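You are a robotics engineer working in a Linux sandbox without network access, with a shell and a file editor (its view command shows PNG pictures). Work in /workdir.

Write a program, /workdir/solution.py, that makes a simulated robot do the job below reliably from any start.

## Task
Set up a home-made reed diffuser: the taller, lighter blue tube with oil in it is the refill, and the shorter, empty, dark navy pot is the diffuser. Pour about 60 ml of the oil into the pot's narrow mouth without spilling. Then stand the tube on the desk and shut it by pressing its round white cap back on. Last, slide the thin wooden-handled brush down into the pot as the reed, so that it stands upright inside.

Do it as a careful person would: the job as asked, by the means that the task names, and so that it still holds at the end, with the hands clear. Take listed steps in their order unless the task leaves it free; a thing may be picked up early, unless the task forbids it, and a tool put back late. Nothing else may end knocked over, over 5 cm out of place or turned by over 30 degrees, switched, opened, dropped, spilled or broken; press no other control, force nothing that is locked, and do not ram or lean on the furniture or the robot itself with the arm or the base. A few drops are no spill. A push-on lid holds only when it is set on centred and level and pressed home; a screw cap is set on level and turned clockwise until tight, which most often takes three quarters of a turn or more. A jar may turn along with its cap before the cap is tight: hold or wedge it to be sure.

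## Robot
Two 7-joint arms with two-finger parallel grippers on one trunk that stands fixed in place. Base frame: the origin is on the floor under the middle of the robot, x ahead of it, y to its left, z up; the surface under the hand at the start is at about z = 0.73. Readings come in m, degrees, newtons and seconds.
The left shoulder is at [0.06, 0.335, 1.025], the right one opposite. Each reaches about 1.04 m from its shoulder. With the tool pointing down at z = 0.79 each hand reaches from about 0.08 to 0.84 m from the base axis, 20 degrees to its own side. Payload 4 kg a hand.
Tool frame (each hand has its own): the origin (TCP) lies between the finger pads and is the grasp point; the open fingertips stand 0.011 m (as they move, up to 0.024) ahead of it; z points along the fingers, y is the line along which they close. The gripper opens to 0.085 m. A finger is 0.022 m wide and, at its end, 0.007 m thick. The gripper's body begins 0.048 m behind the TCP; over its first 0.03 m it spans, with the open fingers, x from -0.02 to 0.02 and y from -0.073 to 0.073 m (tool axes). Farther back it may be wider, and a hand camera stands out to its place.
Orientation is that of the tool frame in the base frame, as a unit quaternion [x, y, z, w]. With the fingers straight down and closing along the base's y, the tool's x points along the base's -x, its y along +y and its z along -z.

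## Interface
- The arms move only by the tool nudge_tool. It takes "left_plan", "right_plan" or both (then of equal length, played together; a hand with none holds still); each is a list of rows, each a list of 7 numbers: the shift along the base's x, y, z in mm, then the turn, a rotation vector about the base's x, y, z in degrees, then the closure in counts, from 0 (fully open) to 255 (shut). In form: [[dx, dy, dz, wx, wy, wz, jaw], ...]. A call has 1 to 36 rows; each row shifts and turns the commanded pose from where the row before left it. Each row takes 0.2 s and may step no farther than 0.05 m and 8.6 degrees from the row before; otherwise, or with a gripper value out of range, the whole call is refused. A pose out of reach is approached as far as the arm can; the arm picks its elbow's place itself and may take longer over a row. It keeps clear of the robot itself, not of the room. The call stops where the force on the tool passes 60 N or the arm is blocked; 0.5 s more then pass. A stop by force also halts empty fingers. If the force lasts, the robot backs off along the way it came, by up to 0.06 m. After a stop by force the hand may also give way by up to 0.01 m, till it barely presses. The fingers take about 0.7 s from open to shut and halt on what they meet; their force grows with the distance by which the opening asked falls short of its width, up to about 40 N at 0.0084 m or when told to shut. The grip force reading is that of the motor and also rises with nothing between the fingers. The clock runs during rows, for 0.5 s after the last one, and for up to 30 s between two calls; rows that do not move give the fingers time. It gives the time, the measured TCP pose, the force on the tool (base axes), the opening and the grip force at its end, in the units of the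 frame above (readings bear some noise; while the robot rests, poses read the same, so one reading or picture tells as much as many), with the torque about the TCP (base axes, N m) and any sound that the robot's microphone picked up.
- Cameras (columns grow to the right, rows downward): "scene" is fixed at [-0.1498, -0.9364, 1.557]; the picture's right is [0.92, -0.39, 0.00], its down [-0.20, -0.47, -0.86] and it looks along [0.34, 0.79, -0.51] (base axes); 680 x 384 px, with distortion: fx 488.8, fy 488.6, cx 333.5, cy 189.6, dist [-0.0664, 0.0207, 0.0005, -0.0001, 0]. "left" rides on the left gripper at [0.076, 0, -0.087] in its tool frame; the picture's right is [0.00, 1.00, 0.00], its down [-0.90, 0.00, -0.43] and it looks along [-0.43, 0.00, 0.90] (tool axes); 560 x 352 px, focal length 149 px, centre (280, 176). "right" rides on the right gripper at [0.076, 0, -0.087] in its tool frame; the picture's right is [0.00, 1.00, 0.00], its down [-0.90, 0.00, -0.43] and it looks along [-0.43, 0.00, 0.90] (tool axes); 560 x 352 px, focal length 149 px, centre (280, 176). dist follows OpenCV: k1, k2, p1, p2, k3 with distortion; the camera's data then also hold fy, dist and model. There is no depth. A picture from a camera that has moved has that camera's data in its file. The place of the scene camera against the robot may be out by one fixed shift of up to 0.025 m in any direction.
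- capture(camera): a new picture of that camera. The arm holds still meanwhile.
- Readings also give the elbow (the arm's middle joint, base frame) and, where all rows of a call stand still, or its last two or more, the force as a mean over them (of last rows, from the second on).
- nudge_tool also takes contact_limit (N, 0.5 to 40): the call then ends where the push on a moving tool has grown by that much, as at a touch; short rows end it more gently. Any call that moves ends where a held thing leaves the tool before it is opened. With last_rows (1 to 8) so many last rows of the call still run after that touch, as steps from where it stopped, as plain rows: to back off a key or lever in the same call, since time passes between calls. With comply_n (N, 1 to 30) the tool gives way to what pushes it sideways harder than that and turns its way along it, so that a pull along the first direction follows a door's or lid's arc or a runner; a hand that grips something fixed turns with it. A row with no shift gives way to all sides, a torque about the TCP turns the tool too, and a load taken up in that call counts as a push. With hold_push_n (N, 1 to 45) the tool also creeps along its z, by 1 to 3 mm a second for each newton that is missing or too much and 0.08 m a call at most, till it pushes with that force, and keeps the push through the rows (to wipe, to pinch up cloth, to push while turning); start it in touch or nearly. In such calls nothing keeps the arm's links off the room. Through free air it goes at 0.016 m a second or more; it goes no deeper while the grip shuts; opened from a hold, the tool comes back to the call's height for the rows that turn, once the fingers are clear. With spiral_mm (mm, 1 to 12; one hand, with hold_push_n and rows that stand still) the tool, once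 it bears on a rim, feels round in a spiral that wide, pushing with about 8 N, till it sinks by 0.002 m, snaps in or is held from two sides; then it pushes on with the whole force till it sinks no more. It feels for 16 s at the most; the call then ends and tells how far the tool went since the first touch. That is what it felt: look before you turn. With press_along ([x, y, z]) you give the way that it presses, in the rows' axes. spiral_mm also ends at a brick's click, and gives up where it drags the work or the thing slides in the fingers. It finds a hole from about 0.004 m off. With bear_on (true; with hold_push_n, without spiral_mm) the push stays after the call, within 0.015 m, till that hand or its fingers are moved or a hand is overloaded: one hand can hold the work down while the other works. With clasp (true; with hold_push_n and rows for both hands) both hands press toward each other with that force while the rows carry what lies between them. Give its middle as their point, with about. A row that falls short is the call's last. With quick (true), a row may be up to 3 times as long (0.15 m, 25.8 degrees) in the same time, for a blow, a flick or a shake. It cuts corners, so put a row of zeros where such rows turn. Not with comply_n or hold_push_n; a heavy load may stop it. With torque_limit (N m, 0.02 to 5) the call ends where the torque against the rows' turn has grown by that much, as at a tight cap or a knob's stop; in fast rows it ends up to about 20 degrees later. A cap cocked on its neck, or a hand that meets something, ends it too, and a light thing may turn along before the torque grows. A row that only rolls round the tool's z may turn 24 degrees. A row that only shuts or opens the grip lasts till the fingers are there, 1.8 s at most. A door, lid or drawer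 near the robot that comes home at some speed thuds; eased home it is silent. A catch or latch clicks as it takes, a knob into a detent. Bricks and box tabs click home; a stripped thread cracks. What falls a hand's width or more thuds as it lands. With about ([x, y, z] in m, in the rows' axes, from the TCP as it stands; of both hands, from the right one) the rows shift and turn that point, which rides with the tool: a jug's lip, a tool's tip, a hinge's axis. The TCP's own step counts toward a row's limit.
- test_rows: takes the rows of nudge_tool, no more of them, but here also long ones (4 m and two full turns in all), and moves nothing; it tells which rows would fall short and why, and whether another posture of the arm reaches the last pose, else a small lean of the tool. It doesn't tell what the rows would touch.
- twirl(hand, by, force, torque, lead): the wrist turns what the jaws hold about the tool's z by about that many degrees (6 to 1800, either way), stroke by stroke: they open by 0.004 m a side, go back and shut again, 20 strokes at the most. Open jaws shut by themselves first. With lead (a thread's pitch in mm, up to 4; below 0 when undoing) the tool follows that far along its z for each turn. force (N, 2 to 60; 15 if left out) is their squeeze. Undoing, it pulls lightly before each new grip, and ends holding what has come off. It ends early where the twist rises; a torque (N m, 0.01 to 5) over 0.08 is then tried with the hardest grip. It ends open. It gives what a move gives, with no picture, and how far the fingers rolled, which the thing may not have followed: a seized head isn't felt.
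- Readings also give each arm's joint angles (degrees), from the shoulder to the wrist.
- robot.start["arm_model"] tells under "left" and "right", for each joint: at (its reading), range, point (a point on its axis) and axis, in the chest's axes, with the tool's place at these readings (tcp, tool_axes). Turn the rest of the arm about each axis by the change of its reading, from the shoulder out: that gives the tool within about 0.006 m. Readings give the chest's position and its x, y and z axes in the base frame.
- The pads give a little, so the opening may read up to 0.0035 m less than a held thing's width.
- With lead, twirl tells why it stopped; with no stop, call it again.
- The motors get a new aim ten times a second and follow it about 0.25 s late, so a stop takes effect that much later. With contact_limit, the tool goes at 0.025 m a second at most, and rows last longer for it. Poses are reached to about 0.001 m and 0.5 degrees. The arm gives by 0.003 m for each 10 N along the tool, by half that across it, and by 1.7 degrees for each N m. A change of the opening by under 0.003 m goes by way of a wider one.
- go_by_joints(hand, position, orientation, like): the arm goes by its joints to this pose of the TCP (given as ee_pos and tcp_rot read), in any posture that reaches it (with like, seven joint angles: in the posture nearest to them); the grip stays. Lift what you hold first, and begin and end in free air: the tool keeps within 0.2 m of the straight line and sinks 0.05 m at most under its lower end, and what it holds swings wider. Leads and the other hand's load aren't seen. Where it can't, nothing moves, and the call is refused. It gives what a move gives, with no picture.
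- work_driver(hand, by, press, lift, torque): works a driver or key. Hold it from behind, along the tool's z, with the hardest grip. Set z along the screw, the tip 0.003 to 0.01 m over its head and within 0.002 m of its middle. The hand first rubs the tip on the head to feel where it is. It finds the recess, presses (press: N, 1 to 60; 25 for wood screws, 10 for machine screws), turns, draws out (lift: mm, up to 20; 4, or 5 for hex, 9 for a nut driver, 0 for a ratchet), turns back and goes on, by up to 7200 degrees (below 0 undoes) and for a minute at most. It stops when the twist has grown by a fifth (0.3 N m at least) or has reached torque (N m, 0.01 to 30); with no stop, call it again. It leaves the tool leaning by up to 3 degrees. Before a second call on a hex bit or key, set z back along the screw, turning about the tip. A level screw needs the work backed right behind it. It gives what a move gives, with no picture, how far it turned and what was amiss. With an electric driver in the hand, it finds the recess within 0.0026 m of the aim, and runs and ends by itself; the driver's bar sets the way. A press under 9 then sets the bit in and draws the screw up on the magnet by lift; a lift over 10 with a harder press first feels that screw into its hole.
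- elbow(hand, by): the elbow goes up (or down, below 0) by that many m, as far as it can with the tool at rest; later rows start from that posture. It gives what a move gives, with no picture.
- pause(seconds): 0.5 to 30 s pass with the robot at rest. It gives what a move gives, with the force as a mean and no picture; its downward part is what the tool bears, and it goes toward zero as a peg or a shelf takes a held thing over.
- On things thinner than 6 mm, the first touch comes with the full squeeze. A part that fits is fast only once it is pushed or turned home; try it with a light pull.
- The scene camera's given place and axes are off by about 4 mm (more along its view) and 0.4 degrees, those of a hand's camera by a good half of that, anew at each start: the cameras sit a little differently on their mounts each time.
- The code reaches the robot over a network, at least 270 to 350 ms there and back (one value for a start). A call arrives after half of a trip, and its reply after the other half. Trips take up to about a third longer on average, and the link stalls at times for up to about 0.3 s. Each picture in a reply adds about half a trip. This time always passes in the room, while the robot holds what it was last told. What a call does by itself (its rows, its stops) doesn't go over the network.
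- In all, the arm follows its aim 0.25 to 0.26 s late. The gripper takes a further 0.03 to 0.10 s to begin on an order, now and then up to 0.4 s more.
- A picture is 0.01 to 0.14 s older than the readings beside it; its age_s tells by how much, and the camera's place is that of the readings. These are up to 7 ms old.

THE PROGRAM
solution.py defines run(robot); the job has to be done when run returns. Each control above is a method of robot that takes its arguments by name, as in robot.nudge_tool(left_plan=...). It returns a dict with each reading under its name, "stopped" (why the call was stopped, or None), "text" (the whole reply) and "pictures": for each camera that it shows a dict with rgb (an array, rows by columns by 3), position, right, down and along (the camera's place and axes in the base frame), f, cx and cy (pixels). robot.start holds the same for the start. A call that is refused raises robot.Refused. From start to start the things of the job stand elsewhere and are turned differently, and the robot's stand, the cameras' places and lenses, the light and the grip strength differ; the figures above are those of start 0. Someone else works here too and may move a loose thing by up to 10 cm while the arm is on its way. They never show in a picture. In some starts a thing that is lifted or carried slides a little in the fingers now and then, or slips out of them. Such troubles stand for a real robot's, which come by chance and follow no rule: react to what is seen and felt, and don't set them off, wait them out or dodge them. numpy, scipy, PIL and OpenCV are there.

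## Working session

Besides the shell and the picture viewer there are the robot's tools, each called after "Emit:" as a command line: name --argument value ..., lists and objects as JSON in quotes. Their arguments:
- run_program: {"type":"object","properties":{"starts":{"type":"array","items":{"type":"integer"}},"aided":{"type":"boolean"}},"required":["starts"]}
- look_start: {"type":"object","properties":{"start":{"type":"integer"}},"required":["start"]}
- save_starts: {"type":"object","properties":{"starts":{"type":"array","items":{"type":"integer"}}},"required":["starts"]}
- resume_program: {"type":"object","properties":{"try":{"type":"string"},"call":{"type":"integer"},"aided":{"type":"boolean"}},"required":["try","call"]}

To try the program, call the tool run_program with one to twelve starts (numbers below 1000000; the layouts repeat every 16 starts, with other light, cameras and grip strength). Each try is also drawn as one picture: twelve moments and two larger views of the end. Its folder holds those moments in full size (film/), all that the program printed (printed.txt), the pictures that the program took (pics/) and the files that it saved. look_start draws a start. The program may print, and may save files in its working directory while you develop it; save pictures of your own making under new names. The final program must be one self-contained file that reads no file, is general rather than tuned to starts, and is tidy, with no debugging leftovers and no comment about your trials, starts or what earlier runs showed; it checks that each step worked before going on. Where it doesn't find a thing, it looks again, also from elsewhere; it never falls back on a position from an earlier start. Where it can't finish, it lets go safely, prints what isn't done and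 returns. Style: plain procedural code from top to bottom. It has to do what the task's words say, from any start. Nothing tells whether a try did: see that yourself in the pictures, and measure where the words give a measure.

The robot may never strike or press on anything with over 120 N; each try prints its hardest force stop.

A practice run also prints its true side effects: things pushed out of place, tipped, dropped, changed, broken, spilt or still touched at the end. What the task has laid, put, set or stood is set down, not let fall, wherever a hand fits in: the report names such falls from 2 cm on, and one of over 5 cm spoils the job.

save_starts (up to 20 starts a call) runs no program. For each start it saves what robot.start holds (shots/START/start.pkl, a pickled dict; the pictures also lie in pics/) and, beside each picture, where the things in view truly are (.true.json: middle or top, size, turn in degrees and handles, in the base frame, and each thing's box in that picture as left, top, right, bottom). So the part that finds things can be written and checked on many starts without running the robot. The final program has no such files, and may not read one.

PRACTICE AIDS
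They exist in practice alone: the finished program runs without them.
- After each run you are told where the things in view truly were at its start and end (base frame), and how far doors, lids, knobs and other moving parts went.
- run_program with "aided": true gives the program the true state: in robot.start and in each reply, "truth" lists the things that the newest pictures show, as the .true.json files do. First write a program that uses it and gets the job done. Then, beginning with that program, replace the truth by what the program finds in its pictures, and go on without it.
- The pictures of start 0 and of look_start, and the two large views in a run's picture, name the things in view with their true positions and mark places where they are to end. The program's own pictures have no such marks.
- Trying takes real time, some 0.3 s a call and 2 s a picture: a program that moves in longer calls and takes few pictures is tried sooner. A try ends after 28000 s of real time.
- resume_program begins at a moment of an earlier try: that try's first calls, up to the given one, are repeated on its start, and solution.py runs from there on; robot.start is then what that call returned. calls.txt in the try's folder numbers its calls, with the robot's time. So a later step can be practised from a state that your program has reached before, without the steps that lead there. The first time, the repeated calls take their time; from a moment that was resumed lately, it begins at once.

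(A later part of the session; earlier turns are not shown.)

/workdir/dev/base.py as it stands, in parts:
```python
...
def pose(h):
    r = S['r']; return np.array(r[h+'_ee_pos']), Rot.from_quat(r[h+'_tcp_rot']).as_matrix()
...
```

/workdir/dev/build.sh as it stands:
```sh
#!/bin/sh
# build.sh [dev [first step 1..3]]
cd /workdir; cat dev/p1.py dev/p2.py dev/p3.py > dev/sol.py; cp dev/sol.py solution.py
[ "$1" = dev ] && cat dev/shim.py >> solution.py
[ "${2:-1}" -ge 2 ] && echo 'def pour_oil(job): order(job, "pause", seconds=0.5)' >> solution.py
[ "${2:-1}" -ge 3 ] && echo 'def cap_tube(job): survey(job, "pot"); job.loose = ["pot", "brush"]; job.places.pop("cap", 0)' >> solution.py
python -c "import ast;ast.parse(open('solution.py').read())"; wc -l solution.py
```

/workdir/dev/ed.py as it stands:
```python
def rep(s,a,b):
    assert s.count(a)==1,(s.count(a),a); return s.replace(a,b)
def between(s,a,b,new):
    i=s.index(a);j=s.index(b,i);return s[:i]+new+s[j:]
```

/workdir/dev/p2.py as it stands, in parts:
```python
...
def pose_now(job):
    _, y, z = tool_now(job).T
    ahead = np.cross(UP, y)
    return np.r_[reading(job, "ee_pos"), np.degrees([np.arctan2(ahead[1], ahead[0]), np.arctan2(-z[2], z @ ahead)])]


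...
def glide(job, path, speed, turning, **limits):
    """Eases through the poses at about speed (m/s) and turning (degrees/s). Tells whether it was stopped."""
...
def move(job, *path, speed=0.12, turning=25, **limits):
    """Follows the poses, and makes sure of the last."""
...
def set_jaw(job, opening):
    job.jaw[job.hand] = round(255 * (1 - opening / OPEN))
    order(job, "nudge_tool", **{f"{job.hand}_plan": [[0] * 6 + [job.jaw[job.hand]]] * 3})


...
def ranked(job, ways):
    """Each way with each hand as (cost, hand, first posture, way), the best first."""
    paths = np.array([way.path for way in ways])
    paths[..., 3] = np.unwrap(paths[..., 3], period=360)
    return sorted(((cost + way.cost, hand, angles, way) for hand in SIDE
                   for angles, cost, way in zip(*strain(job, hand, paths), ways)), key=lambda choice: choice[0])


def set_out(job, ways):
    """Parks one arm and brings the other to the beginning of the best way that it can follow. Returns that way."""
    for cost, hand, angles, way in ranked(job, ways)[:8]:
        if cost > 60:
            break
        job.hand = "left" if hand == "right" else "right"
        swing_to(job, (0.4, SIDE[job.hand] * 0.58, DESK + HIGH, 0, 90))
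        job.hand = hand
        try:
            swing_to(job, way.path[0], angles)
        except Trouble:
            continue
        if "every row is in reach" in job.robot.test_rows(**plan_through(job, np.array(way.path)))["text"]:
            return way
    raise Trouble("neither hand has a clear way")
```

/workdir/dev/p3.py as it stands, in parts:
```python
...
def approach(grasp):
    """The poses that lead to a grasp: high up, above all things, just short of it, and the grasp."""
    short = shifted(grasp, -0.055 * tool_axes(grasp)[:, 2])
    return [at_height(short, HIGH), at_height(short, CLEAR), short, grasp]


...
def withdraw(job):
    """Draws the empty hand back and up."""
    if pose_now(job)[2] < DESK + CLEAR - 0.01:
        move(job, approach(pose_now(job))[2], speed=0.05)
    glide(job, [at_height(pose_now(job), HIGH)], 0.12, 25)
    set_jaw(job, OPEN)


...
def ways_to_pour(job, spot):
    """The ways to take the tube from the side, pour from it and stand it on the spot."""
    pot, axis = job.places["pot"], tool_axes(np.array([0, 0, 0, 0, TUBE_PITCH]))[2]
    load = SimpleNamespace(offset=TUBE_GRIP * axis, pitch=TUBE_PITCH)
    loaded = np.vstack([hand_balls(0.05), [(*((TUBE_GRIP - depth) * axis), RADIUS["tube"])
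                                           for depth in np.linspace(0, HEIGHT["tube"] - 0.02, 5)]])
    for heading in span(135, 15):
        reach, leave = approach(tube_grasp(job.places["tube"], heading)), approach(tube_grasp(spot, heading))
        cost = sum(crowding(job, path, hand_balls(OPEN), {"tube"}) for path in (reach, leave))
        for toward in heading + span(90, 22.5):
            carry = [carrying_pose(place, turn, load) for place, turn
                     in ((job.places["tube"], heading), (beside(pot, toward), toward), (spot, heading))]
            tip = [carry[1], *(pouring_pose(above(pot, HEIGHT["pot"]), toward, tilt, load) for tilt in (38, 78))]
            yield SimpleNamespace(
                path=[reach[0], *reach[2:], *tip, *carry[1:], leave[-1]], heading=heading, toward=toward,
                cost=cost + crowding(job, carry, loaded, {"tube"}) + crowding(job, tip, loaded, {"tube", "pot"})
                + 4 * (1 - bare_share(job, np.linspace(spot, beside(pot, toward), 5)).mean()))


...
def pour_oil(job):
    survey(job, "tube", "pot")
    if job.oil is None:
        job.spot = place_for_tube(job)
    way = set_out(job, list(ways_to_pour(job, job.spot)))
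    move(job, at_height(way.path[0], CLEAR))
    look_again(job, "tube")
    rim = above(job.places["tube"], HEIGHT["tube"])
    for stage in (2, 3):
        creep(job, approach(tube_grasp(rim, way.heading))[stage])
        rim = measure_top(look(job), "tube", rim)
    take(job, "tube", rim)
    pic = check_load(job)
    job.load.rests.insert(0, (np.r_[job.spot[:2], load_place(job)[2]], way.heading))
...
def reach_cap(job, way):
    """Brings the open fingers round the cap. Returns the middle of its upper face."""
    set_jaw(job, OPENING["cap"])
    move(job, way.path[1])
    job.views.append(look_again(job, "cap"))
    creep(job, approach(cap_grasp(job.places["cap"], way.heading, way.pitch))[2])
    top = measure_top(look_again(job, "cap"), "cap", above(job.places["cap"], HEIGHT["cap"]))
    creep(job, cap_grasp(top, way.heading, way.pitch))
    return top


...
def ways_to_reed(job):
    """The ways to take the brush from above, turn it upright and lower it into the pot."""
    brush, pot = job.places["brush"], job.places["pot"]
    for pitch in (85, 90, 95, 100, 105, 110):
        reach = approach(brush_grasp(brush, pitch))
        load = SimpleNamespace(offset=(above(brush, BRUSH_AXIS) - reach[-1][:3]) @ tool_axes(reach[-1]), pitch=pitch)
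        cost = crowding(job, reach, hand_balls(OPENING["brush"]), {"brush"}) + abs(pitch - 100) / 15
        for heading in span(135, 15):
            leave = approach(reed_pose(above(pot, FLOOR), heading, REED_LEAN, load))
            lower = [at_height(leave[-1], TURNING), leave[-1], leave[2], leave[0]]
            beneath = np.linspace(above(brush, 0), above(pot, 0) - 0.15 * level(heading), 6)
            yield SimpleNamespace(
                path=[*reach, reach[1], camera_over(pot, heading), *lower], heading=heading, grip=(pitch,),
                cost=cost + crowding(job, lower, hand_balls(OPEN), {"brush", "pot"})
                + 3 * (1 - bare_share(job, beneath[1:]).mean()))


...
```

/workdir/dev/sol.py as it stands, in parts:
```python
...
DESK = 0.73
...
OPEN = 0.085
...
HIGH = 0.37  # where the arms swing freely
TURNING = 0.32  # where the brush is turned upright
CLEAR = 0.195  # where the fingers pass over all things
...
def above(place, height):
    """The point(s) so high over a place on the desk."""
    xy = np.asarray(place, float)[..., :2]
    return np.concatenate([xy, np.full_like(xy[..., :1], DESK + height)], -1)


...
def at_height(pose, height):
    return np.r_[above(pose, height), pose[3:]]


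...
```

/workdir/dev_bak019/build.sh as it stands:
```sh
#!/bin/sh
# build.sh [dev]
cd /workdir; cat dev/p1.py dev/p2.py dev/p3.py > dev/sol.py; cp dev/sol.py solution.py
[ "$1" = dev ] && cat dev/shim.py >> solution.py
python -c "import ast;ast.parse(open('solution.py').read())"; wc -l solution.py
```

Emit:
run_program --starts '[10,16,17,18,20,21,22,23]' --aided true

```text
start 10: the program ran to its end; ended at 373 s after 148 calls; force stops 0; side effects: none; picture: runs/021_start10/film.png
truly, at the start (base frame, m): ball tube middle [0.398, -0.071, 0.797], turned 34.0 degrees; brush pot middle [0.34, 0.163, 0.785], turned 102.0 degrees; dusting brush middle [0.4, -0.222, 0.734], turned -180.0 degrees; brush pot top [0.34, 0.163, 0.736], turned 102.0 degrees; ball tube cap middle [0.35, -0.15, 0.741], turned 180.0 degrees; table tennis ball middle [0.585, -0.18, 0.754], turned 179.0 degrees; table tennis ball middle [0.57, -0.115, 0.754], turned -15.0 degrees; table tennis ball middle [0.598, -0.07, 0.754], turned -112.0 degrees; sponge middle [0.545, 0.13, 0.746]; table tennis ball middle [0.64, -0.125, 0.754], turned 82.0 degrees; ball tray middle [0.61, -0.13, 0.746], turned 180.0 degrees; cracked ball middle [0.646, -0.197, 0.751], turned -83.0 degrees
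truly, at the end (base frame, m): ball tube middle [0.398, -0.033, 0.797], turned 37.0 degrees; brush pot middle [0.34, 0.163, 0.785], turned 102.0 degrees; dusting brush middle [0.331, 0.146, 0.833], turned 156.0 degrees; brush pot top [0.34, 0.163, 0.736], turned 102.0 degrees; mug middle [0.57, 0.3, 0.777], turned -140.0 degrees; table tennis ball middle [0.585, -0.18, 0.754], turned 179.0 degrees; usb stick middle [0.586, -0.325, 0.734], turned -110.0 degrees; cracked ball middle [0.646, -0.197, 0.751], turned -83.0 degrees; ball tube cap middle [0.398, -0.032, 0.869], turned 180.0 degrees; sponge middle [0.545, 0.13, 0.746]; table tennis ball middle [0.57, -0.115, 0.754], turned -15.0 degrees; table tennis ball middle [0.64, -0.125, 0.754], turned 82.0 degrees; ball tray middle [0.61, -0.13, 0.746], turned 180.0 degrees; table tennis ball middle [0.598, -0.07, 0.754], turned -112.0 degrees; table tennis ball middle [0.65, -0.065, 0.754], turned 151.0 degrees

start 16: the program ran to its end; ended at 526 s after 222 calls; force stops 0; side effects: none; picture: runs/021_start16/film.png
truly, at the start (base frame, m): ball tube middle [0.44, -0.068, 0.797], turned 120.0 degrees; brush pot middle [0.303, 0.355, 0.785], turned -98.0 degrees; dusting brush middle [0.4, -0.222, 0.734], turned -180.0 degrees; brush pot top [0.303, 0.355, 0.736], turned -98.0 degrees; ball tube cap middle [0.35, -0.15, 0.741], turned 180.0 degrees; table tennis ball middle [0.57, -0.115, 0.754], turned -15.0 degrees; table tennis ball middle [0.585, -0.18, 0.754], turned 179.0 degrees; table tennis ball middle [0.598, -0.07, 0.754], turned -112.0 degrees; mug middle [0.57, 0.3, 0.777], turned -140.0 degrees; table tennis ball middle [0.64, -0.125, 0.754], turned 82.0 degrees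; ball tray middle [0.61, -0.13, 0.746], turned 180.0 degrees; sponge middle [0.545, 0.13, 0.746]; cracked ball middle [0.646, -0.197, 0.751], turned -83.0 degrees
truly, at the end (base frame, m): ball tube middle [0.47, -0.039, 0.797], turned 127.0 degrees; brush pot middle [0.303, 0.355, 0.785], turned -98.0 degrees; dusting brush middle [0.3, 0.336, 0.833], turned -15.0 degrees; brush pot top [0.303, 0.355, 0.736], turned -98.0 degrees; mug middle [0.57, 0.3, 0.777], turned -140.0 degrees; ball tube cap middle [0.47, -0.039, 0.868], turned 180.0 degrees; table tennis ball middle [0.585, -0.18, 0.754], turned 179.0 degrees; usb stick middle [0.586, -0.325, 0.734], turned -110.0 degrees; cracked ball middle [0.646, -0.197, 0.751], turned -83.0 degrees; sponge middle [0.545, 0.13, 0.746]; table tennis ball middle [0.57, -0.115, 0.754], turned -15.0 degrees; table tennis ball middle [0.64, -0.125, 0.754], turned 82.0 degrees; ball tray middle [0.61, -0.13, 0.746], turned 180.0 degrees; table tennis ball middle [0.598, -0.07, 0.754], turned -112.0 degrees; plastic tub middle [0.817, 0.012, 0.956], turned 180.0 degrees; table tennis ball middle [0.65, -0.065, 0.754], turned 151.0 degrees
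While standing the brush in the pot, a move was stopped in row 18 (right hand): the held thing left the tool; the commanded pose is now the measured one.
While standing the brush in the pot, the brush droops in the fingers.

start 17: the program ran to its end; ended at 378 s after 156 calls; force stops 0; side effects: none; picture: runs/021_start17/film.png
truly, at the start (base frame, m): ball tube middle [0.483, -0.156, 0.797], turned -108.0 degrees; brush pot middle [0.312, 0.259, 0.785], turned 65.0 degrees; dusting brush middle [0.4, -0.272, 0.734], turned -180.0 degrees; brush pot top [0.312, 0.259, 0.736], turned 65.0 degrees; ball tube cap middle [0.35, -0.2, 0.741], turned 180.0 degrees; table tennis ball middle [0.585, -0.23, 0.754], turned 179.0 degrees; table tennis ball middle [0.57, -0.165, 0.754], turned -15.0 degrees; table tennis ball middle [0.598, -0.12, 0.754], turned -112.0 degrees; sponge middle [0.545, 0.08, 0.746]; ball tray middle [0.61, -0.18, 0.746], turned 180.0 degrees
truly, at the end (base frame, m): ball tube middle [0.491, -0.141, 0.797], turned -112.0 degrees; brush pot middle [0.312, 0.259, 0.785], turned 65.0 degrees; dusting brush middle [0.326, 0.246, 0.833], turned -136.0 degrees; brush pot top [0.312, 0.259, 0.736], turned 65.0 degrees; ball tube cap middle [0.491, -0.141, 0.868], turned 180.0 degrees; mug middle [0.57, 0.25, 0.777], turned -140.0 degrees; table tennis ball middle [0.585, -0.23, 0.754], turned 179.0 degrees; cracked ball middle [0.646, -0.247, 0.751], turned -83.0 degrees; table tennis ball middle [0.57, -0.165, 0.754], turned -15.0 degrees; usb stick middle [0.586, -0.375, 0.734], turned -110.0 degrees; table tennis ball middle [0.64, -0.175, 0.754], turned 82.0 degrees; ball tray middle [0.61, -0.18, 0.746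], turned 180.0 degrees; table tennis ball middle [0.598, -0.12, 0.754], turned -112.0 degrees; table tennis ball middle [0.65, -0.115, 0.754], turned 151.0 degrees; plastic tub middle [0.817, -0.038, 0.956], turned 180.0 degrees; sponge middle [0.545, 0.08, 0.746]

start 18: the program ran to its end; ended at 426 s after 177 calls; force stops 0; side effects: none; picture: runs/021_start18/film.png
truly, at the start (base frame, m): ball tube middle [0.437, -0.057, 0.797], turned -86.0 degrees; brush pot middle [0.485, 0.196, 0.785], turned -75.0 degrees; dusting brush middle [0.45, -0.222, 0.734], turned -180.0 degrees; brush pot top [0.485, 0.196, 0.736], turned -75.0 degrees; ball tube cap middle [0.4, -0.15, 0.741], turned 180.0 degrees; table tennis ball middle [0.62, -0.115, 0.754], turned -15.0 degrees; table tennis ball middle [0.635, -0.18, 0.754], turned 179.0 degrees; table tennis ball middle [0.648, -0.07, 0.754], turned -112.0 degrees; sponge middle [0.595, 0.13, 0.746]; ball tray middle [0.66, -0.13, 0.746], turned 180.0 degrees; usb stick middle [0.636, -0.325, 0.734], turned -110.0 degrees; table tennis ball middle [0.69, -0.125, 0.754], turned 82.0 degrees; cracked ball middle [0.696, -0.197, 0.751], turned -83.0 degrees; mug middle [0.62, 0.3, 0.777], turned -140.0 degrees; table tennis ball middle [0.7, -0.065, 0.754], turned 151.0 degrees
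truly, at the end (base frame, m): ball tube middle [0.425, -0.019, 0.797], turned -82.0 degrees; brush pot middle [0.485, 0.196, 0.785], turned -75.0 degrees; dusting brush middle [0.467, 0.188, 0.833], turned 118.0 degrees; brush pot top [0.485, 0.196, 0.736], turned -75.0 degrees; mug middle [0.62, 0.3, 0.777], turned -140.0 degrees; table tennis ball middle [0.635, -0.18, 0.754], turned 179.0 degrees; usb stick middle [0.636, -0.325, 0.734], turned -110.0 degrees; ball tube cap middle [0.425, -0.019, 0.869], turned -180.0 degrees; cracked ball middle [0.696, -0.197, 0.751], turned -83.0 degrees; sponge middle [0.595, 0.13, 0.746]; table tennis ball middle [0.62, -0.115, 0.754], turned -15.0 degrees; table tennis ball middle [0.69, -0.125, 0.754], turned 82.0 degrees; ball tray middle [0.66, -0.13, 0.746], turned 180.0 degrees; table tennis ball middle [0.648, -0.07, 0.754], turned -112.0 degrees; table tennis ball middle [0.7, -0.065, 0.754], turned 151.0 degrees
While pouring the oil and standing the tube on the desk, the tube has slipped in the fingers.

start 20: the program ran to its end; ended at 389 s after 154 calls; force stops 0; side effects: none; picture: runs/021_start20/film.png
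truly, at the start (base frame, m): ball tube middle [0.454, -0.153, 0.797], turned 92.0 degrees; brush pot middle [0.322, 0.301, 0.785], turned 2.0 degrees; dusting brush middle [0.4, -0.272, 0.734], turned -180.0 degrees; brush pot top [0.322, 0.301, 0.736], turned 2.0 degrees; sponge middle [0.545, 0.08, 0.746]; mug middle [0.57, 0.25, 0.777], turned -140.0 degrees; ball tube cap middle [0.35, -0.2, 0.741], turned 180.0 degrees; plastic tub middle [0.817, -0.038, 0.956], turned 180.0 degrees
truly, at the end (base frame, m): ball tube middle [0.492, -0.146, 0.797], turned 93.0 degrees; brush pot middle [0.322, 0.301, 0.785], turned 2.0 degrees; dusting brush middle [0.323, 0.281, 0.834], turned 178.0 degrees; brush pot top [0.322, 0.301, 0.736], turned 2.0 degrees; ball tube cap middle [0.491, -0.146, 0.869], turned -180.0 degrees; mug middle [0.57, 0.25, 0.777], turned -140.0 degrees; table tennis ball middle [0.585, -0.23, 0.754], turned 179.0 degrees; cracked ball middle [0.646, -0.247, 0.751], turned -83.0 degrees; table tennis ball middle [0.57, -0.165, 0.754], turned -15.0 degrees; usb stick middle [0.586, -0.375, 0.734], turned -110.0 degrees; table tennis ball middle [0.64, -0.175, 0.754], turned 82.0 degrees; ball tray middle [0.61, -0.18, 0.746], turned 180.0 degrees; table tennis ball middle [0.598, -0.12, 0.754], turned -112.0 degrees; table tennis ball middle [0.65, -0.115, 0.754], turned 151.0 degrees; plastic tub middle [0.817, -0.038, 0.956], turned 180.0 degrees; sponge middle [0.545, 0.08, 0.746]

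start 21: the program ran to its end; ended at 357 s after 151 calls; force stops 0; side effects: none; picture: runs/021_start21/film.png
truly, at the start (base frame, m): ball tube middle [0.417, -0.045, 0.797], turned -155.0 degrees; brush pot middle [0.52, 0.017, 0.785], turned 85.0 degrees; dusting brush middle [0.4, -0.222, 0.734], turned -180.0 degrees; brush pot top [0.52, 0.017, 0.736], turned 85.0 degrees; sponge middle [0.545, 0.13, 0.746]; ball tube cap middle [0.35, -0.15, 0.741], turned 180.0 degrees; mug middle [0.57, 0.3, 0.777], turned -140.0 degrees; plastic tub middle [0.817, 0.012, 0.956], turned 180.0 degrees; table tennis ball middle [0.585, -0.18, 0.754], turned 179.0 degrees; table tennis ball middle [0.598, -0.07, 0.754], turned -112.0 degrees; table tennis ball middle [0.57, -0.115, 0.754], turned -15.0 degrees; table tennis ball middle [0.65, -0.065, 0.754], turned 151.0 degrees; usb stick middle [0.586, -0.325, 0.734], turned -110.0 degrees; cracked ball middle [0.646, -0.197, 0.751], turned -83.0 degrees
truly, at the end (base frame, m): ball tube middle [0.419, -0.008, 0.797], turned -156.0 degrees; brush pot middle [0.52, 0.017, 0.785], turned 85.0 degrees; dusting brush middle [0.526, -0.001, 0.833], turned -165.0 degrees; brush pot top [0.52, 0.017, 0.736], turned 85.0 degrees; mug middle [0.57, 0.3, 0.777], turned -140.0 degrees; table tennis ball middle [0.585, -0.18, 0.754], turned 179.0 degrees; usb stick middle [0.586, -0.325, 0.734], turned -110.0 degrees; cracked ball middle [0.646, -0.197, 0.751], turned -83.0 degrees; ball tube cap middle [0.419, -0.008, 0.869], turned 180.0 degrees; sponge middle [0.545, 0.13, 0.746]; table tennis ball middle [0.57, -0.115, 0.754], turned -15.0 degrees; table tennis ball middle [0.64, -0.125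, 0.754], turned 82.0 degrees; ball tray middle [0.61, -0.13, 0.746], turned 180.0 degrees; table tennis ball middle [0.598, -0.07, 0.754], turned -112.0 degrees; table tennis ball middle [0.65, -0.065, 0.754], turned 151.0 degrees

start 22: the program crashed; ended at 566 s after 191 calls; force stops 0; side effects: none; picture: runs/021_start22/film.png
truly, at the start (base frame, m): ball tube middle [0.376, -0.015, 0.797], turned 63.0 degrees; brush pot middle [0.279, 0.028, 0.785], turned 151.0 degrees; dusting brush middle [0.4, -0.222, 0.734], turned -180.0 degrees; brush pot top [0.279, 0.028, 0.736], turned 151.0 degrees; ball tube cap middle [0.35, -0.15, 0.741], turned 180.0 degrees; table tennis ball middle [0.585, -0.18, 0.754], turned 179.0 degrees; table tennis ball middle [0.57, -0.115, 0.754], turned -15.0 degrees; table tennis ball middle [0.598, -0.07, 0.754], turned -112.0 degrees; cracked ball middle [0.646, -0.197, 0.751], turned -83.0 degrees; ball tray middle [0.61, -0.13, 0.746], turned 180.0 degrees; usb stick middle [0.586, -0.325, 0.734], turned -110.0 degrees; table tennis ball middle [0.64, -0.125, 0.754], turned 82.0 degrees
truly, at the end (base frame, m): ball tube middle [0.391, 0.024, 0.797], turned 65.0 degrees; brush pot middle [0.279, 0.028, 0.785], turned 151.0 degrees; dusting brush middle [0.4, -0.222, 0.734], turned -180.0 degrees; brush pot top [0.279, 0.028, 0.736], turned 151.0 degrees; ball tube cap middle [0.391, 0.024, 0.868], turned 180.0 degrees; table tennis ball middle [0.57, -0.115, 0.754], turned -15.0 degrees; table tennis ball middle [0.585, -0.18, 0.754], turned 179.0 degrees; table tennis ball middle [0.598, -0.07, 0.754], turned -112.0 degrees; ball tray middle [0.61, -0.13, 0.746], turned 180.0 degrees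; table tennis ball middle [0.64, -0.125, 0.754], turned 82.0 degrees; cracked ball middle [0.646, -0.197, 0.751], turned -83.0 degrees; table tennis ball middle [0.65, -0.065, 0.754], turned 151.0 degrees; usb stick middle [0.586, -0.325, 0.734], turned -110.0 degrees
While standing the brush in the pot, neither hand has a clear way.
While standing the brush in the pot, neither hand has a clear way.
While standing the brush in the pot, neither hand has a clear way.
Traceback (most recent call last):
  File "solution.py", line 1145, in attempt
    action(job)
    ~~~~~~^^^^^
  File "solution.py", line 1119, in stand_reed
    way = set_out(job, list(ways_to_reed(job)))
  File "solution.py", line 630, in set_out
    raise Trouble("neither hand has a clear way")
<run_path>.Trouble: neither hand has a clear way

During handling of the above exception, another exception occurred:

Traceback (most recent call last):
  File "solution.py", line 1231, in run
    def run(robot): _run(_Robot(robot))
                    ~~~~^^^^^^^^^^^^^^^
  File "solution.py", line 1171, in run
    done = attempt(job, step, title)
  File "solution.py", line 1147, in attempt
    print(f"While {title}, {trouble}.")
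    ~~~~~^^^^^^^^^^^^^^^^^^^^^^^^^^^^^^
  File "solution.py", line 1188, in print
    if _L['said'].count(a) >= 3 and 'sli' not in a[0] and 'left the tool' not in a[0]: raise SystemError('same trouble thrice')
                                                                                       ^^^^^^^^^^^^^^^^^^^^^^^^^^^^^^^^^^^^^^^^
SystemError: same trouble thrice

start 23: the program ran to its end; ended at 356 s after 147 calls; force stops 0; side effects: none; picture: runs/021_start23/film.png
truly, at the start (base frame, m): ball tube middle [0.447, -0.066, 0.797], turned -112.0 degrees; brush pot middle [0.481, 0.093, 0.785], turned -67.0 degrees; dusting brush middle [0.45, -0.222, 0.734], turned -180.0 degrees; brush pot top [0.481, 0.093, 0.736], turned -67.0 degrees; ball tube cap middle [0.4, -0.15, 0.741], turned 180.0 degrees
truly, at the end (base frame, m): ball tube middle [0.449, -0.026, 0.797], turned -112.0 degrees; brush pot middle [0.481, 0.093, 0.785], turned -67.0 degrees; dusting brush middle [0.462, 0.098, 0.833], turned 76.0 degrees; brush pot top [0.481, 0.093, 0.736], turned -67.0 degrees; mug middle [0.62, 0.3, 0.777], turned -140.0 degrees; ball tube cap middle [0.449, -0.026, 0.868], turned -180.0 degrees; usb stick middle [0.636, -0.325, 0.734], turned -110.0 degrees; table tennis ball middle [0.635, -0.18, 0.754], turned 179.0 degrees; cracked ball middle [0.696, -0.197, 0.751], turned -83.0 degrees; sponge middle [0.595, 0.13, 0.746]; table tennis ball middle [0.62, -0.115, 0.754], turned -15.0 degrees; table tennis ball middle [0.69, -0.125, 0.754], turned 82.0 degrees; ball tray middle [0.66, -0.13, 0.746], turned 180.0 degrees; table tennis ball middle [0.648, -0.07, 0.754], turned -112.0 degrees; table tennis ball middle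 [0.7, -0.065, 0.754], turned 151.0 degrees
```

```bash
cd /workdir; cat > dev/sm.sh <<'E'
#!/bin/sh
# sm.sh RUN : one line per try
cd /workdir; for d in runs/$1_start*; do echo "$(basename $d): $(grep -E 'OIL' $d/log.txt | awk '{printf "%s %.0f, ", $2, $3}') snap $(grep -c snap $d/log.txt) tilted $(grep -c TILTED $d/log.txt) nofit $(grep -c NOFIT $d/log.txt) reed $(grep ' reed ' $d/log.txt | awk '{printf "%s ", $2}') ways $(grep WAY $d/log.txt | awk 'NR%2==1{printf "%s ", $2}')"; done
E
chmod +x dev/sm.sh; dev/sm.sh 021; grep -A70 snap runs/021_start22/log.txt | grep -vE "pic|fit" | sed 's/  */ /g' | cut -c1-330 | tail -n +7 | head -50
```

```text
021_start10: tube 152, pot 58, tube 91, est 60,  snap 1 tilted 0 nofit 0 reed 0.98 1.00 0.69 0.85  ways 1.08 0.67 4.23 
021_start16: tube 152, pot 59, tube 97, est 59,  snap 1 tilted 0 nofit 0 reed 0.72 0.52 0.43 0.98  ways 3.62 0.73 1.80 1.81 1.85 
021_start17: tube 152, pot 63, tube 0, est 61,  snap 1 tilted 0 nofit 0 reed 0.59 0.72 0.68 0.53  ways 2.84 0.94 1.95 
021_start18: tube 152, pot 64, tube 93, est 60,  snap 1 tilted 0 nofit 0 reed 1.00 1.00 0.65 1.00  ways 1.04 1.23 0.73 2.85 
021_start20: tube 152, pot 59, tube 94, est 59,  snap 1 tilted 0 nofit 0 reed 0.83 0.64 0.56 0.77  ways 3.00 0.96 1.74 
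021_start21: tube 152, pot 56, tube 97, est 56,  snap 1 tilted 0 nofit 0 reed 0.72 0.99 1.00 1.00  ways 1.00 0.67 4.83 
021_start22: tube 152, pot 60, tube 95, est 60,  snap 1 tilted 0 nofit 0 reed  ways 1.71 0.62 3.03 3.04 3.04 
021_start23: tube 152, pot 58, tube 85, est 60,  snap 1 tilted 0 nofit 0 reed 0.67 0.89 0.67 0.92  ways 0.98 1.06 3.15 
 c94 t252 go_by r [ 359.6 -169.5 1099.8 0. 90. ] w85.6 F [-0.9, -0.1, 0.2] q [25, 4, -4, 93, 0, 84, -28] 
 c96 t255 go_by r [ 540.5 -299.7 1100. 0.2 90.2] w85.6 F [-0.1, -0.4, -0.4] q [9, 24, 9, 67, -4, 90, 0] 
 c98 t258 go_by l [ 540.5 300.6 1099.6 0.3 90. ] w85.2 F [-0.2, -1.0, 0.1] q [10, 23, 11, 67, -4, 90, 0] 
 search pot [279. 25.] [] 0.90 TRUE [0.279, 0.028, 0.785] tilt 0
 search brush [ 399.5 -222. ] [89.6] 0.95 TRUE [0.4, -0.222, 0.734] tilt 89
 WAY 3.03 (room 1.59) right [42.2 12.2 13.1 83.7 5.9 89.4 60. ] {'heading': -30.0, 'grip': [100]} cpu 0.6
 WAY 3.62 (room 1.33) left [ 62. 36.7 23.5 47. -21.1 91.3 -135.1] {'heading': 30.0, 'grip': [100]} cpu 0.6
 c100 t265 go_by l [ 399.5 580.2 1100.4 0.2 89.9] w85.2 F [0.4, -0.2, 0.7] q [-37, 15, 0, 79, 0, 86, 37] 
 c101 t269 go_by r [ 399.6 -168.8 1100.1 89.6 100. ] w85.6 F [-0.4, 0.4, 0.7] q [40, 12, 10, 84, 6, 89, 59] 
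 test_rows right hand would fall short: row 10 (row 10: the arm would meet the robot's body; short by 0.152 m and 0.0 degrees; another posture of the arm reaches the last pose)
 c103 t274 go_by r [ 400.2 -580.1 1099.6 -0. 90.1] w85.6 F [-0.6, 0.0, 0.4] q [-36, 15, 0, 79, 0, 86, 37] 
 c104 t283 go_by l [ 399.8 -168.8 1099.7 89.8 100.1] w85.2 F [0.1, 0.4, -0.6] q [61, 36, 21, 47, -19, 91, -136] 
 test_rows left hand would fall short: row 10 (row 10: the arm would meet the robot's body; short by 0.141 m and 0.0 degrees; another posture of the arm reaches the last pose)
 c106 t285 go_by r [ 400.3 -580.1 1099.7 0.1 90.2] w85.6 F [-1.5, 0.4, 0.1] q [-36, 15, 0, 79, 0, 86, 37] 
 c107 t286 go_by l [ 399.7 -175. 1099.6 89.4 94.9] w85.2 F [0.1, 0.2, -1.4] q [62, 42, 26, 36, -21, 100, -138] 
 test_rows left hand would fall short: row 10 (row 10: the arm would meet the robot's body; short by 0.155 m and 0.0 degrees; another posture of the arm reaches the last pose)
 c109 t296 go_by l [ 400. 580.2 1099.5 0.1 90. ] w85.2 F [-0.4, 0.1, 0.4] q [-35, 15, 2, 79, -1, 86, 37] 
 c110 t300 go_by r [ 399.9 -161.9 1099.7 89.6 105.2] w85.6 F [-0.6, 0.2, 1.6] q [35, 15, -2, 81, 13, 93, 53] 
 test_rows right hand would fall short: row 10 (row 10: the arm would meet the robot's body; short by 0.12 m and 0.0 degrees; another posture of the arm reaches the last pose)
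 c112 t305 go_by r [ 400.3 -580.7 1099.6 0.1 89.8] w85.6 F [-0.6, -0.2, 0.1] q [-36, 15, 1, 79, 0, 86, 37] 
 c113 t314 go_by l [ 399.2 -162.3 1100.6 89.7 105.2] w85.2 F [-0.2, 0.9, -0.1] q [78, 39, 64, 57, -49, 93, -119] 
 test_rows left hand would fall short: row 10 (row 10: the arm would meet the robot's body; short by 0.101 m and 0.0 degrees; another posture of the arm reaches the last pose)
 c115 t323 go_by l [ 400. 580.4 1100. 0.3 89.7] w85.2 F [0.3, -0.5, -1.1] q [-35, 15, 2, 79, -1, 86, 37] 
 c116 t328 go_by r [ 399.4 -174.9 1100.7 89.5 94.9] w85.6 F [0.5, -0.1, -0.3] q [53, 10, 30, 87, 0, 86, 67] 
 test_rows right hand would fall short: row 7, 10 (row 7: the arm would meet the robot's body; short by 0.008 m and 5.0 degrees; another posture of the arm reaches the last pose)
 c118 t333 go_by r [ 400. -579.9 1099.8 -0.1 90.2] w85.6 F [-0.5, -0.2, 0.6] q [-36, 15, 0, 79, 0, 86, 36] 
 c119 t342 go_by l [ 399.8 -156.4 1099.5 89.7 110.2] w85.2 F [0.7, 0.2, 1.8] q [79, 36, 64, 65, -51, 88, -114] 
 test_rows left hand would fall short: row 10 (row 10: the arm would meet the robot's body; short by 0.07 m and 0.0 degrees; another posture of the arm reaches the last pose)
 c121 t351 go_by l [ 400.1 580.2 1100. -0.1 89.9] w85.2 F [-0.1, 0.3, 0.0] q [-37, 15, 0, 79, 0, 86, 37] 
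 c122 t354 go_by r [ 399.4 -181.5 1099.7 89.8 90.3] w85.6 F [0.1, -0.2, -0.6] q [18, 8, -7, 88, 1, 84, 65] 
 test_rows right hand would fall short: row 7, 8, 10 (row 7: the arm would meet the robot's body; short by 0.012 m and 9.0 degrees; another posture of the arm reaches the last pose)
!!!! While standing the brush in the pot, neither hand has a clear way.
 c124 t356 nudge r [ 399.9 -181.8 1100.6 89.8 90.2] w85.6 F [0.2, 0.8, -0.6] q [18, 8, -7, 88, 1, 84, 65] 
 c125 t357 nudge r [ 399.9 -181.8 1100.6 89.8 90.2] w85.6 F [0.07, -0.14, -0.12] q [18, 8, -7, 88, 1, 84, 65] 
 c126 t363 go_by r [ 359.5 -170. 1099.7 -0.1 90. ] w85.6 F [-0.3, -0.1, 0.7] q [25, 4, -3, 93, 0, 84, -28] 
 c128 t368 go_by l [ 360. 169.7 1100.3 -0.2 89.9] w85.2 F [0.0, 0.0, -0.1] q [24, 4, -4, 93, 0, 84, -28] 
 c130 t371 go_by l [ 540.1 300.3 1099.2 0.2 90.2] w85.2 F [-0.2, -0.3, -0.4] q [10, 23, 10, 67, -4, 90, 0] 
 c132 t374 go_by r [ 539.7 -300.3 1099.7 0.1 90. ] w85.6 F [-0.9, 0.1, 0.0] q [9, 23, 9, 67, -4, 90, 0] 
 search pot [279. 26.] [] 0.89 TRUE [0.279, 0.028, 0.785] tilt 0
 search brush [ 400. -221.] [89.6] 0.96 TRUE [0.4, -0.222, 0.734] tilt 89
 WAY 3.04 (room 1.60) right [42. 12.3 12.7 83.5 6. 89.4 59.8] {'heading': -30.0, 'grip': [100]} cpu 0.6
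 WAY 3.62 (room 1.34) left [ 61.9 36.6 23.5 47.2 -21.1 91.3 -134.9] {'heading': 30.0, 'grip': [100]} cpu 0.6
 c134 t380 go_by l [ 399.6 580.3 1099.7 0.2 90.1] w85.2 F [-0.5, -1.3, -0.7] q [-36, 15, 1, 79, 0, 86, 37] 
 c135 t384 go_by r [ 399.8 -167.2 1100.1 89.4 100.1] w85.6 F [-0.6, -0.3, 0.0] q [38, 12, 8, 83, 7, 90, 58] 
 test_rows right hand would fall short: row 10 (row 10: the arm would meet the robot's body; short by 0.154 m and 0.0 degrees; another posture of the arm reaches the last pose)
 c137 t388 go_by r [ 399.4 -580. 1099.4 0. 89.9] w85.6 F [0.1, 0.1, -0.2] q [-37, 15, 0, 79, 0, 86, 36] 
 c138 t398 go_by l [ 400.5 -167.4 1099.6 89.4 100.1] w85.2 F [-1.0, 0.2, -0.2] q [61, 36, 21, 47, -20, 91, -135] 
 test_rows left hand would fall short: row 10 (row 10: the arm would meet the robot's body; short by 0.134 m and 0.0 degrees; another posture of the arm reaches the last pose)
 c140 t400 go_by r [ 399.6 -579.7 1099.6 0.1 90. ] w85.6 F [-0.5, -0.5, -0.1] q [-37, 15, 0, 79, 0, 86, 36] 
 c141 t401 go_by l [ 400.5 -174.5 1100.1 89.5 95.2] w85.2 F [0.7, -0.1, 1.3] q [62, 42, 25, 37, -20, 100, -137] 
```

```bash
cd /workdir && ls runs/021_start22/film; grep -h "WAY\|test_rows" runs/018_start6/log.txt | tail -5 | cut -c1-250; grep -h "test_rows" runs/0{18,19,20,21}_start*/log.txt | grep -c "every row";  grep "test_rows" runs/0{18,19,20,21}_start*/log.txt | grep -v "every row" | grep -v 021_start22 | cut -c1-220
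```

```text
00_0s.png
01_33s.png
02_55s.png
03_87s.png
04_116s.png
05_153s.png
06_181s.png
07_226s.png
08_300s.png
09_384s.png
10_461s.png
11_566s.png
   test_rows right hand would fall short: row 10 (row 10: the arm would meet the robot's body; short by 0.115 m and 0.0 degrees; another posture of the arm reaches the last pose)
   test_rows right hand would fall short: row 10 (row 10: the arm would meet the robot's body; short by 0.159 m and 0.0 degrees; another posture of the arm reaches the last pose)
   test_rows right hand would fall short: row 7, 10 (row 7: the arm would meet the robot's body; short by 0.007 m and 5.0 degrees; another posture of the arm reaches the last pose)
   test_rows right hand would fall short: row 10 (row 10: the arm would meet the robot's body; short by 0.075 m and 0.0 degrees; another posture of the arm reaches the last pose)
   test_rows every row is in reach
87
runs/018_start6/log.txt:   test_rows right hand would fall short: row 10 (row 10: the arm would meet the robot's body; short by 0.115 m and 0.0 degrees; another posture of the arm reaches the last pose)
runs/018_start6/log.txt:   test_rows right hand would fall short: row 10 (row 10: the arm would meet the robot's body; short by 0.159 m and 0.0 degrees; another posture of the arm reaches the last pose)
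runs/018_start6/log.txt:   test_rows right hand would fall short: row 7, 10 (row 7: the arm would meet the robot's body; short by 0.007 m and 5.0 degrees; another posture of the arm reaches the last pose)
runs/018_start6/log.txt:   test_rows right hand would fall short: row 10 (row 10: the arm would meet the robot's body; short by 0.075 m and 0.0 degrees; another posture of the arm reaches the last pose)
runs/021_start10/log.txt:   test_rows right hand would fall short: row 7 (row 7: the arm would meet the robot's body; short by 0.064 m and 46.0 degrees; another posture of the arm reaches the last pose)
runs/021_start10/log.txt:   test_rows right hand would fall short: row 10 (row 10: the arm would meet the robot's body; short by 0.024 m and 0.0 degrees; another posture of the arm reaches the last pose)
```

View /workdir/runs/021_start22/film.png

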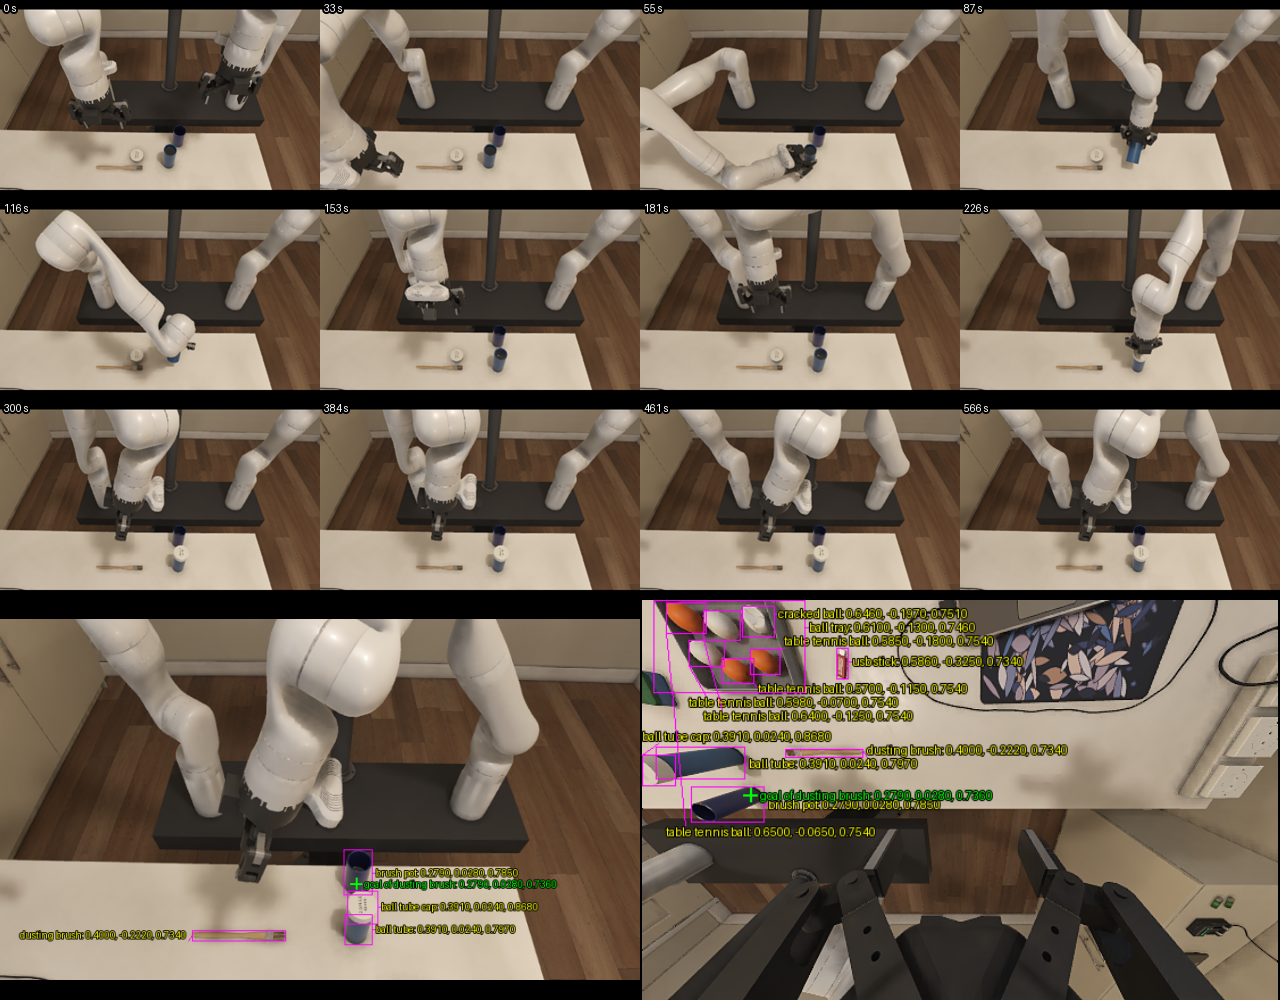

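```bash
cd /workdir && cat > dev/e21.py <<'E'
import sys; sys.path.insert(0,'dev')
from ed import *
s=open('dev/p2.py').read()
s=rep(s,'''    for cost, hand, angles, way in ranked(job, ways)[:8]:
        if cost > 60:
            break
''','''    tried = set()
    for cost, hand, angles, way in ranked(job, ways):
        kind = (hand, *(round(pose[3]) for pose in way.path))
        if cost > 60 or kind in tried or len(tried) == 14:
            continue
        tried.add(kind)
''')
open('dev/p2.py','w').write(s)
s=open('dev/p3.py').read()
s=rep(s,'''    return [at_height(short, HIGH), at_height(short, CLEAR), short, grasp]''','''    return [np.r_[above(short, HIGH), grasp[3], max(grasp[4], 60)], at_height(short, CLEAR), short, grasp]''')
s=between(s,'''    if pose_now(job)[2] < DESK + CLEAR - 0.01:''','''    set_jaw(job, OPEN)''','''    high, clear, short, here = approach(pose_now(job))
    if here[2] < DESK + CLEAR - 0.01:
        move(job, short, speed=0.05)
    glide(job, [clear, high] if short[2] < clear[2] else [high], 0.12, 25)
''')
s=rep(s,'path=[reach[0], *reach[2:], *tip, *carry[1:], leave[-1]]','path=[*reach, *tip, *carry[1:], *leave[:1:-1]]')
s=rep(s,'move(job, at_height(way.path[0], CLEAR))','move(job, way.path[1])')
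s=rep(s,'lower = [at_height(leave[-1], TURNING), leave[-1], leave[2], leave[0]]','lower = [at_height(leave[-1], TURNING), *leave[::-1]]')
open('dev/p3.py','w').write(s)
E
python dev/e21.py && dev/build.sh dev; grep -B4 "OIL tube" runs/021_start17/log.txt | tail -5 | cut -c1-150; grep -B12 -A14 "droops" runs/021_start16/log.txt | sed 's/ q \[[^]]*\]//; s/  */ /g' | cut -c1-150
```

```text
1235 solution.py
     fit44 pic22 [ 0.   0.3 -0.4 -0. ] sup 0.94 cpu 0.2
     fit45 pic22 [ -5.8   0.5 -19.8   6.8] sup 0.53 cpu 0.2
     load tube [ 49.3   1.5 -29.4] pitch 30.8 slid 4.5 tilt -0.0 at [373.1 182.1 912.1] TRUE [0.372, 0.18, 0.845] tilt 0
     fit46 pic22 [-0.   0.   1.4  0. ] sup 0.60 cpu 0.1
     OIL tube None
 search brush [330. 102.] [71.6] 0.95 TRUE [0.329, 0.101, 0.734] tilt 89
 c157 t384 nudge l [348.5 152.1 808.4 71.6 100. ] w39.0 F [0.5, -0.4, 0.5] 
 pic 51
 search brush [330. 99.] [70.9] 0.81 TRUE [0.329, 0.101, 0.734] tilt 89
 c159 t388 nudge l [343.5 140.1 766.9 70.6 100.1] w39.0 F [0.4, 0.5, 0.3] 
 c160 t391 nudge l [345.1 140.1 754.1 70.6 100. ] w39.0 F [-0.1, 0.5, 0.8] STOP stopped in row 13 (left hand): the force on the tool changed by as muc
 c161 t393 nudge l [343.5 140.2 755.9 70.6 100. ] w39.0 F [0.7, 0.4, 0.3] 
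 c162 t394 nudge l [343.6 140.3 755.9 70.7 100.1] w16.8 F [-0.13, 0.14, -0.06] 
 c163 t396 nudge l [344.5 140.1 786.1 70.7 100.1] w16.8 F [-0.4, 0.1, -0.2] 
 pic 52
 ferrule -1.0 sup 1.38
 load brush [-40.1 0.8 28.4] pitch 100.1 slid 1.0 tilt 0.0 at [330.6 97.9 765.2] TRUE [0.331, 0.102, 0.754] tilt 77
!!!! While standing the brush in the pot, the brush droops in the fingers.
 pic 53
 ferrule 0.0 sup 1.34
 load brush [-40.1 0.8 28.4] pitch 100.1 slid 1.0 tilt 0.0 at [330.6 97.9 765.2] TRUE [0.331, 0.102, 0.753] tilt 77
 c166 t399 nudge l [344. 139.4 790. 70.6 100. ] w16.8 F [-1.1, 0.6, 0.5] 
 c167 t400 nudge l [344.3 141.6 789.6 70.7 100.1] w16.8 F [-0.4, -1.0, 0.8] 
 c168 t402 nudge l [344. 143. 769. 70.6 100.1] w16.8 F [0.6, -0.4, -0.4] 
 c169 t405 nudge l [343.9 141.6 756.2 70.6 100. ] w16.8 F [-0.6, -0.5, 0.0] STOP stopped in row 11 (left hand): the force on the tool changed by as mu
 pic 54
 ferrule 4.5 sup 1.74
 load brush [-35.7 0.8 27.6] pitch 100.1 slid 3.5 tilt -0.2 at [331.4 103.7 735.2] TRUE [0.33, 0.102, 0.734] tilt 90
 c171 t407 nudge l [343.9 141.6 756.2 70.7 100.1] w39.1 F [-0.02, 0.1, 0.1] 
 c172 t409 nudge l [346.5 151. 810.1 70.6 100. ] w39.1 F [-0.2, -0.9, 0.0] 
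 c173 t413 nudge l [ 345.7 149.6 1099.4 70.8 100. ] w39.1 F [-0.2, -0.3, -0.4] 
 c174 t414 nudge l [ 345.4 150.6 1099.1 70.8 100. ] w85.3 F [0.16, 0.01, 0.12] 
```

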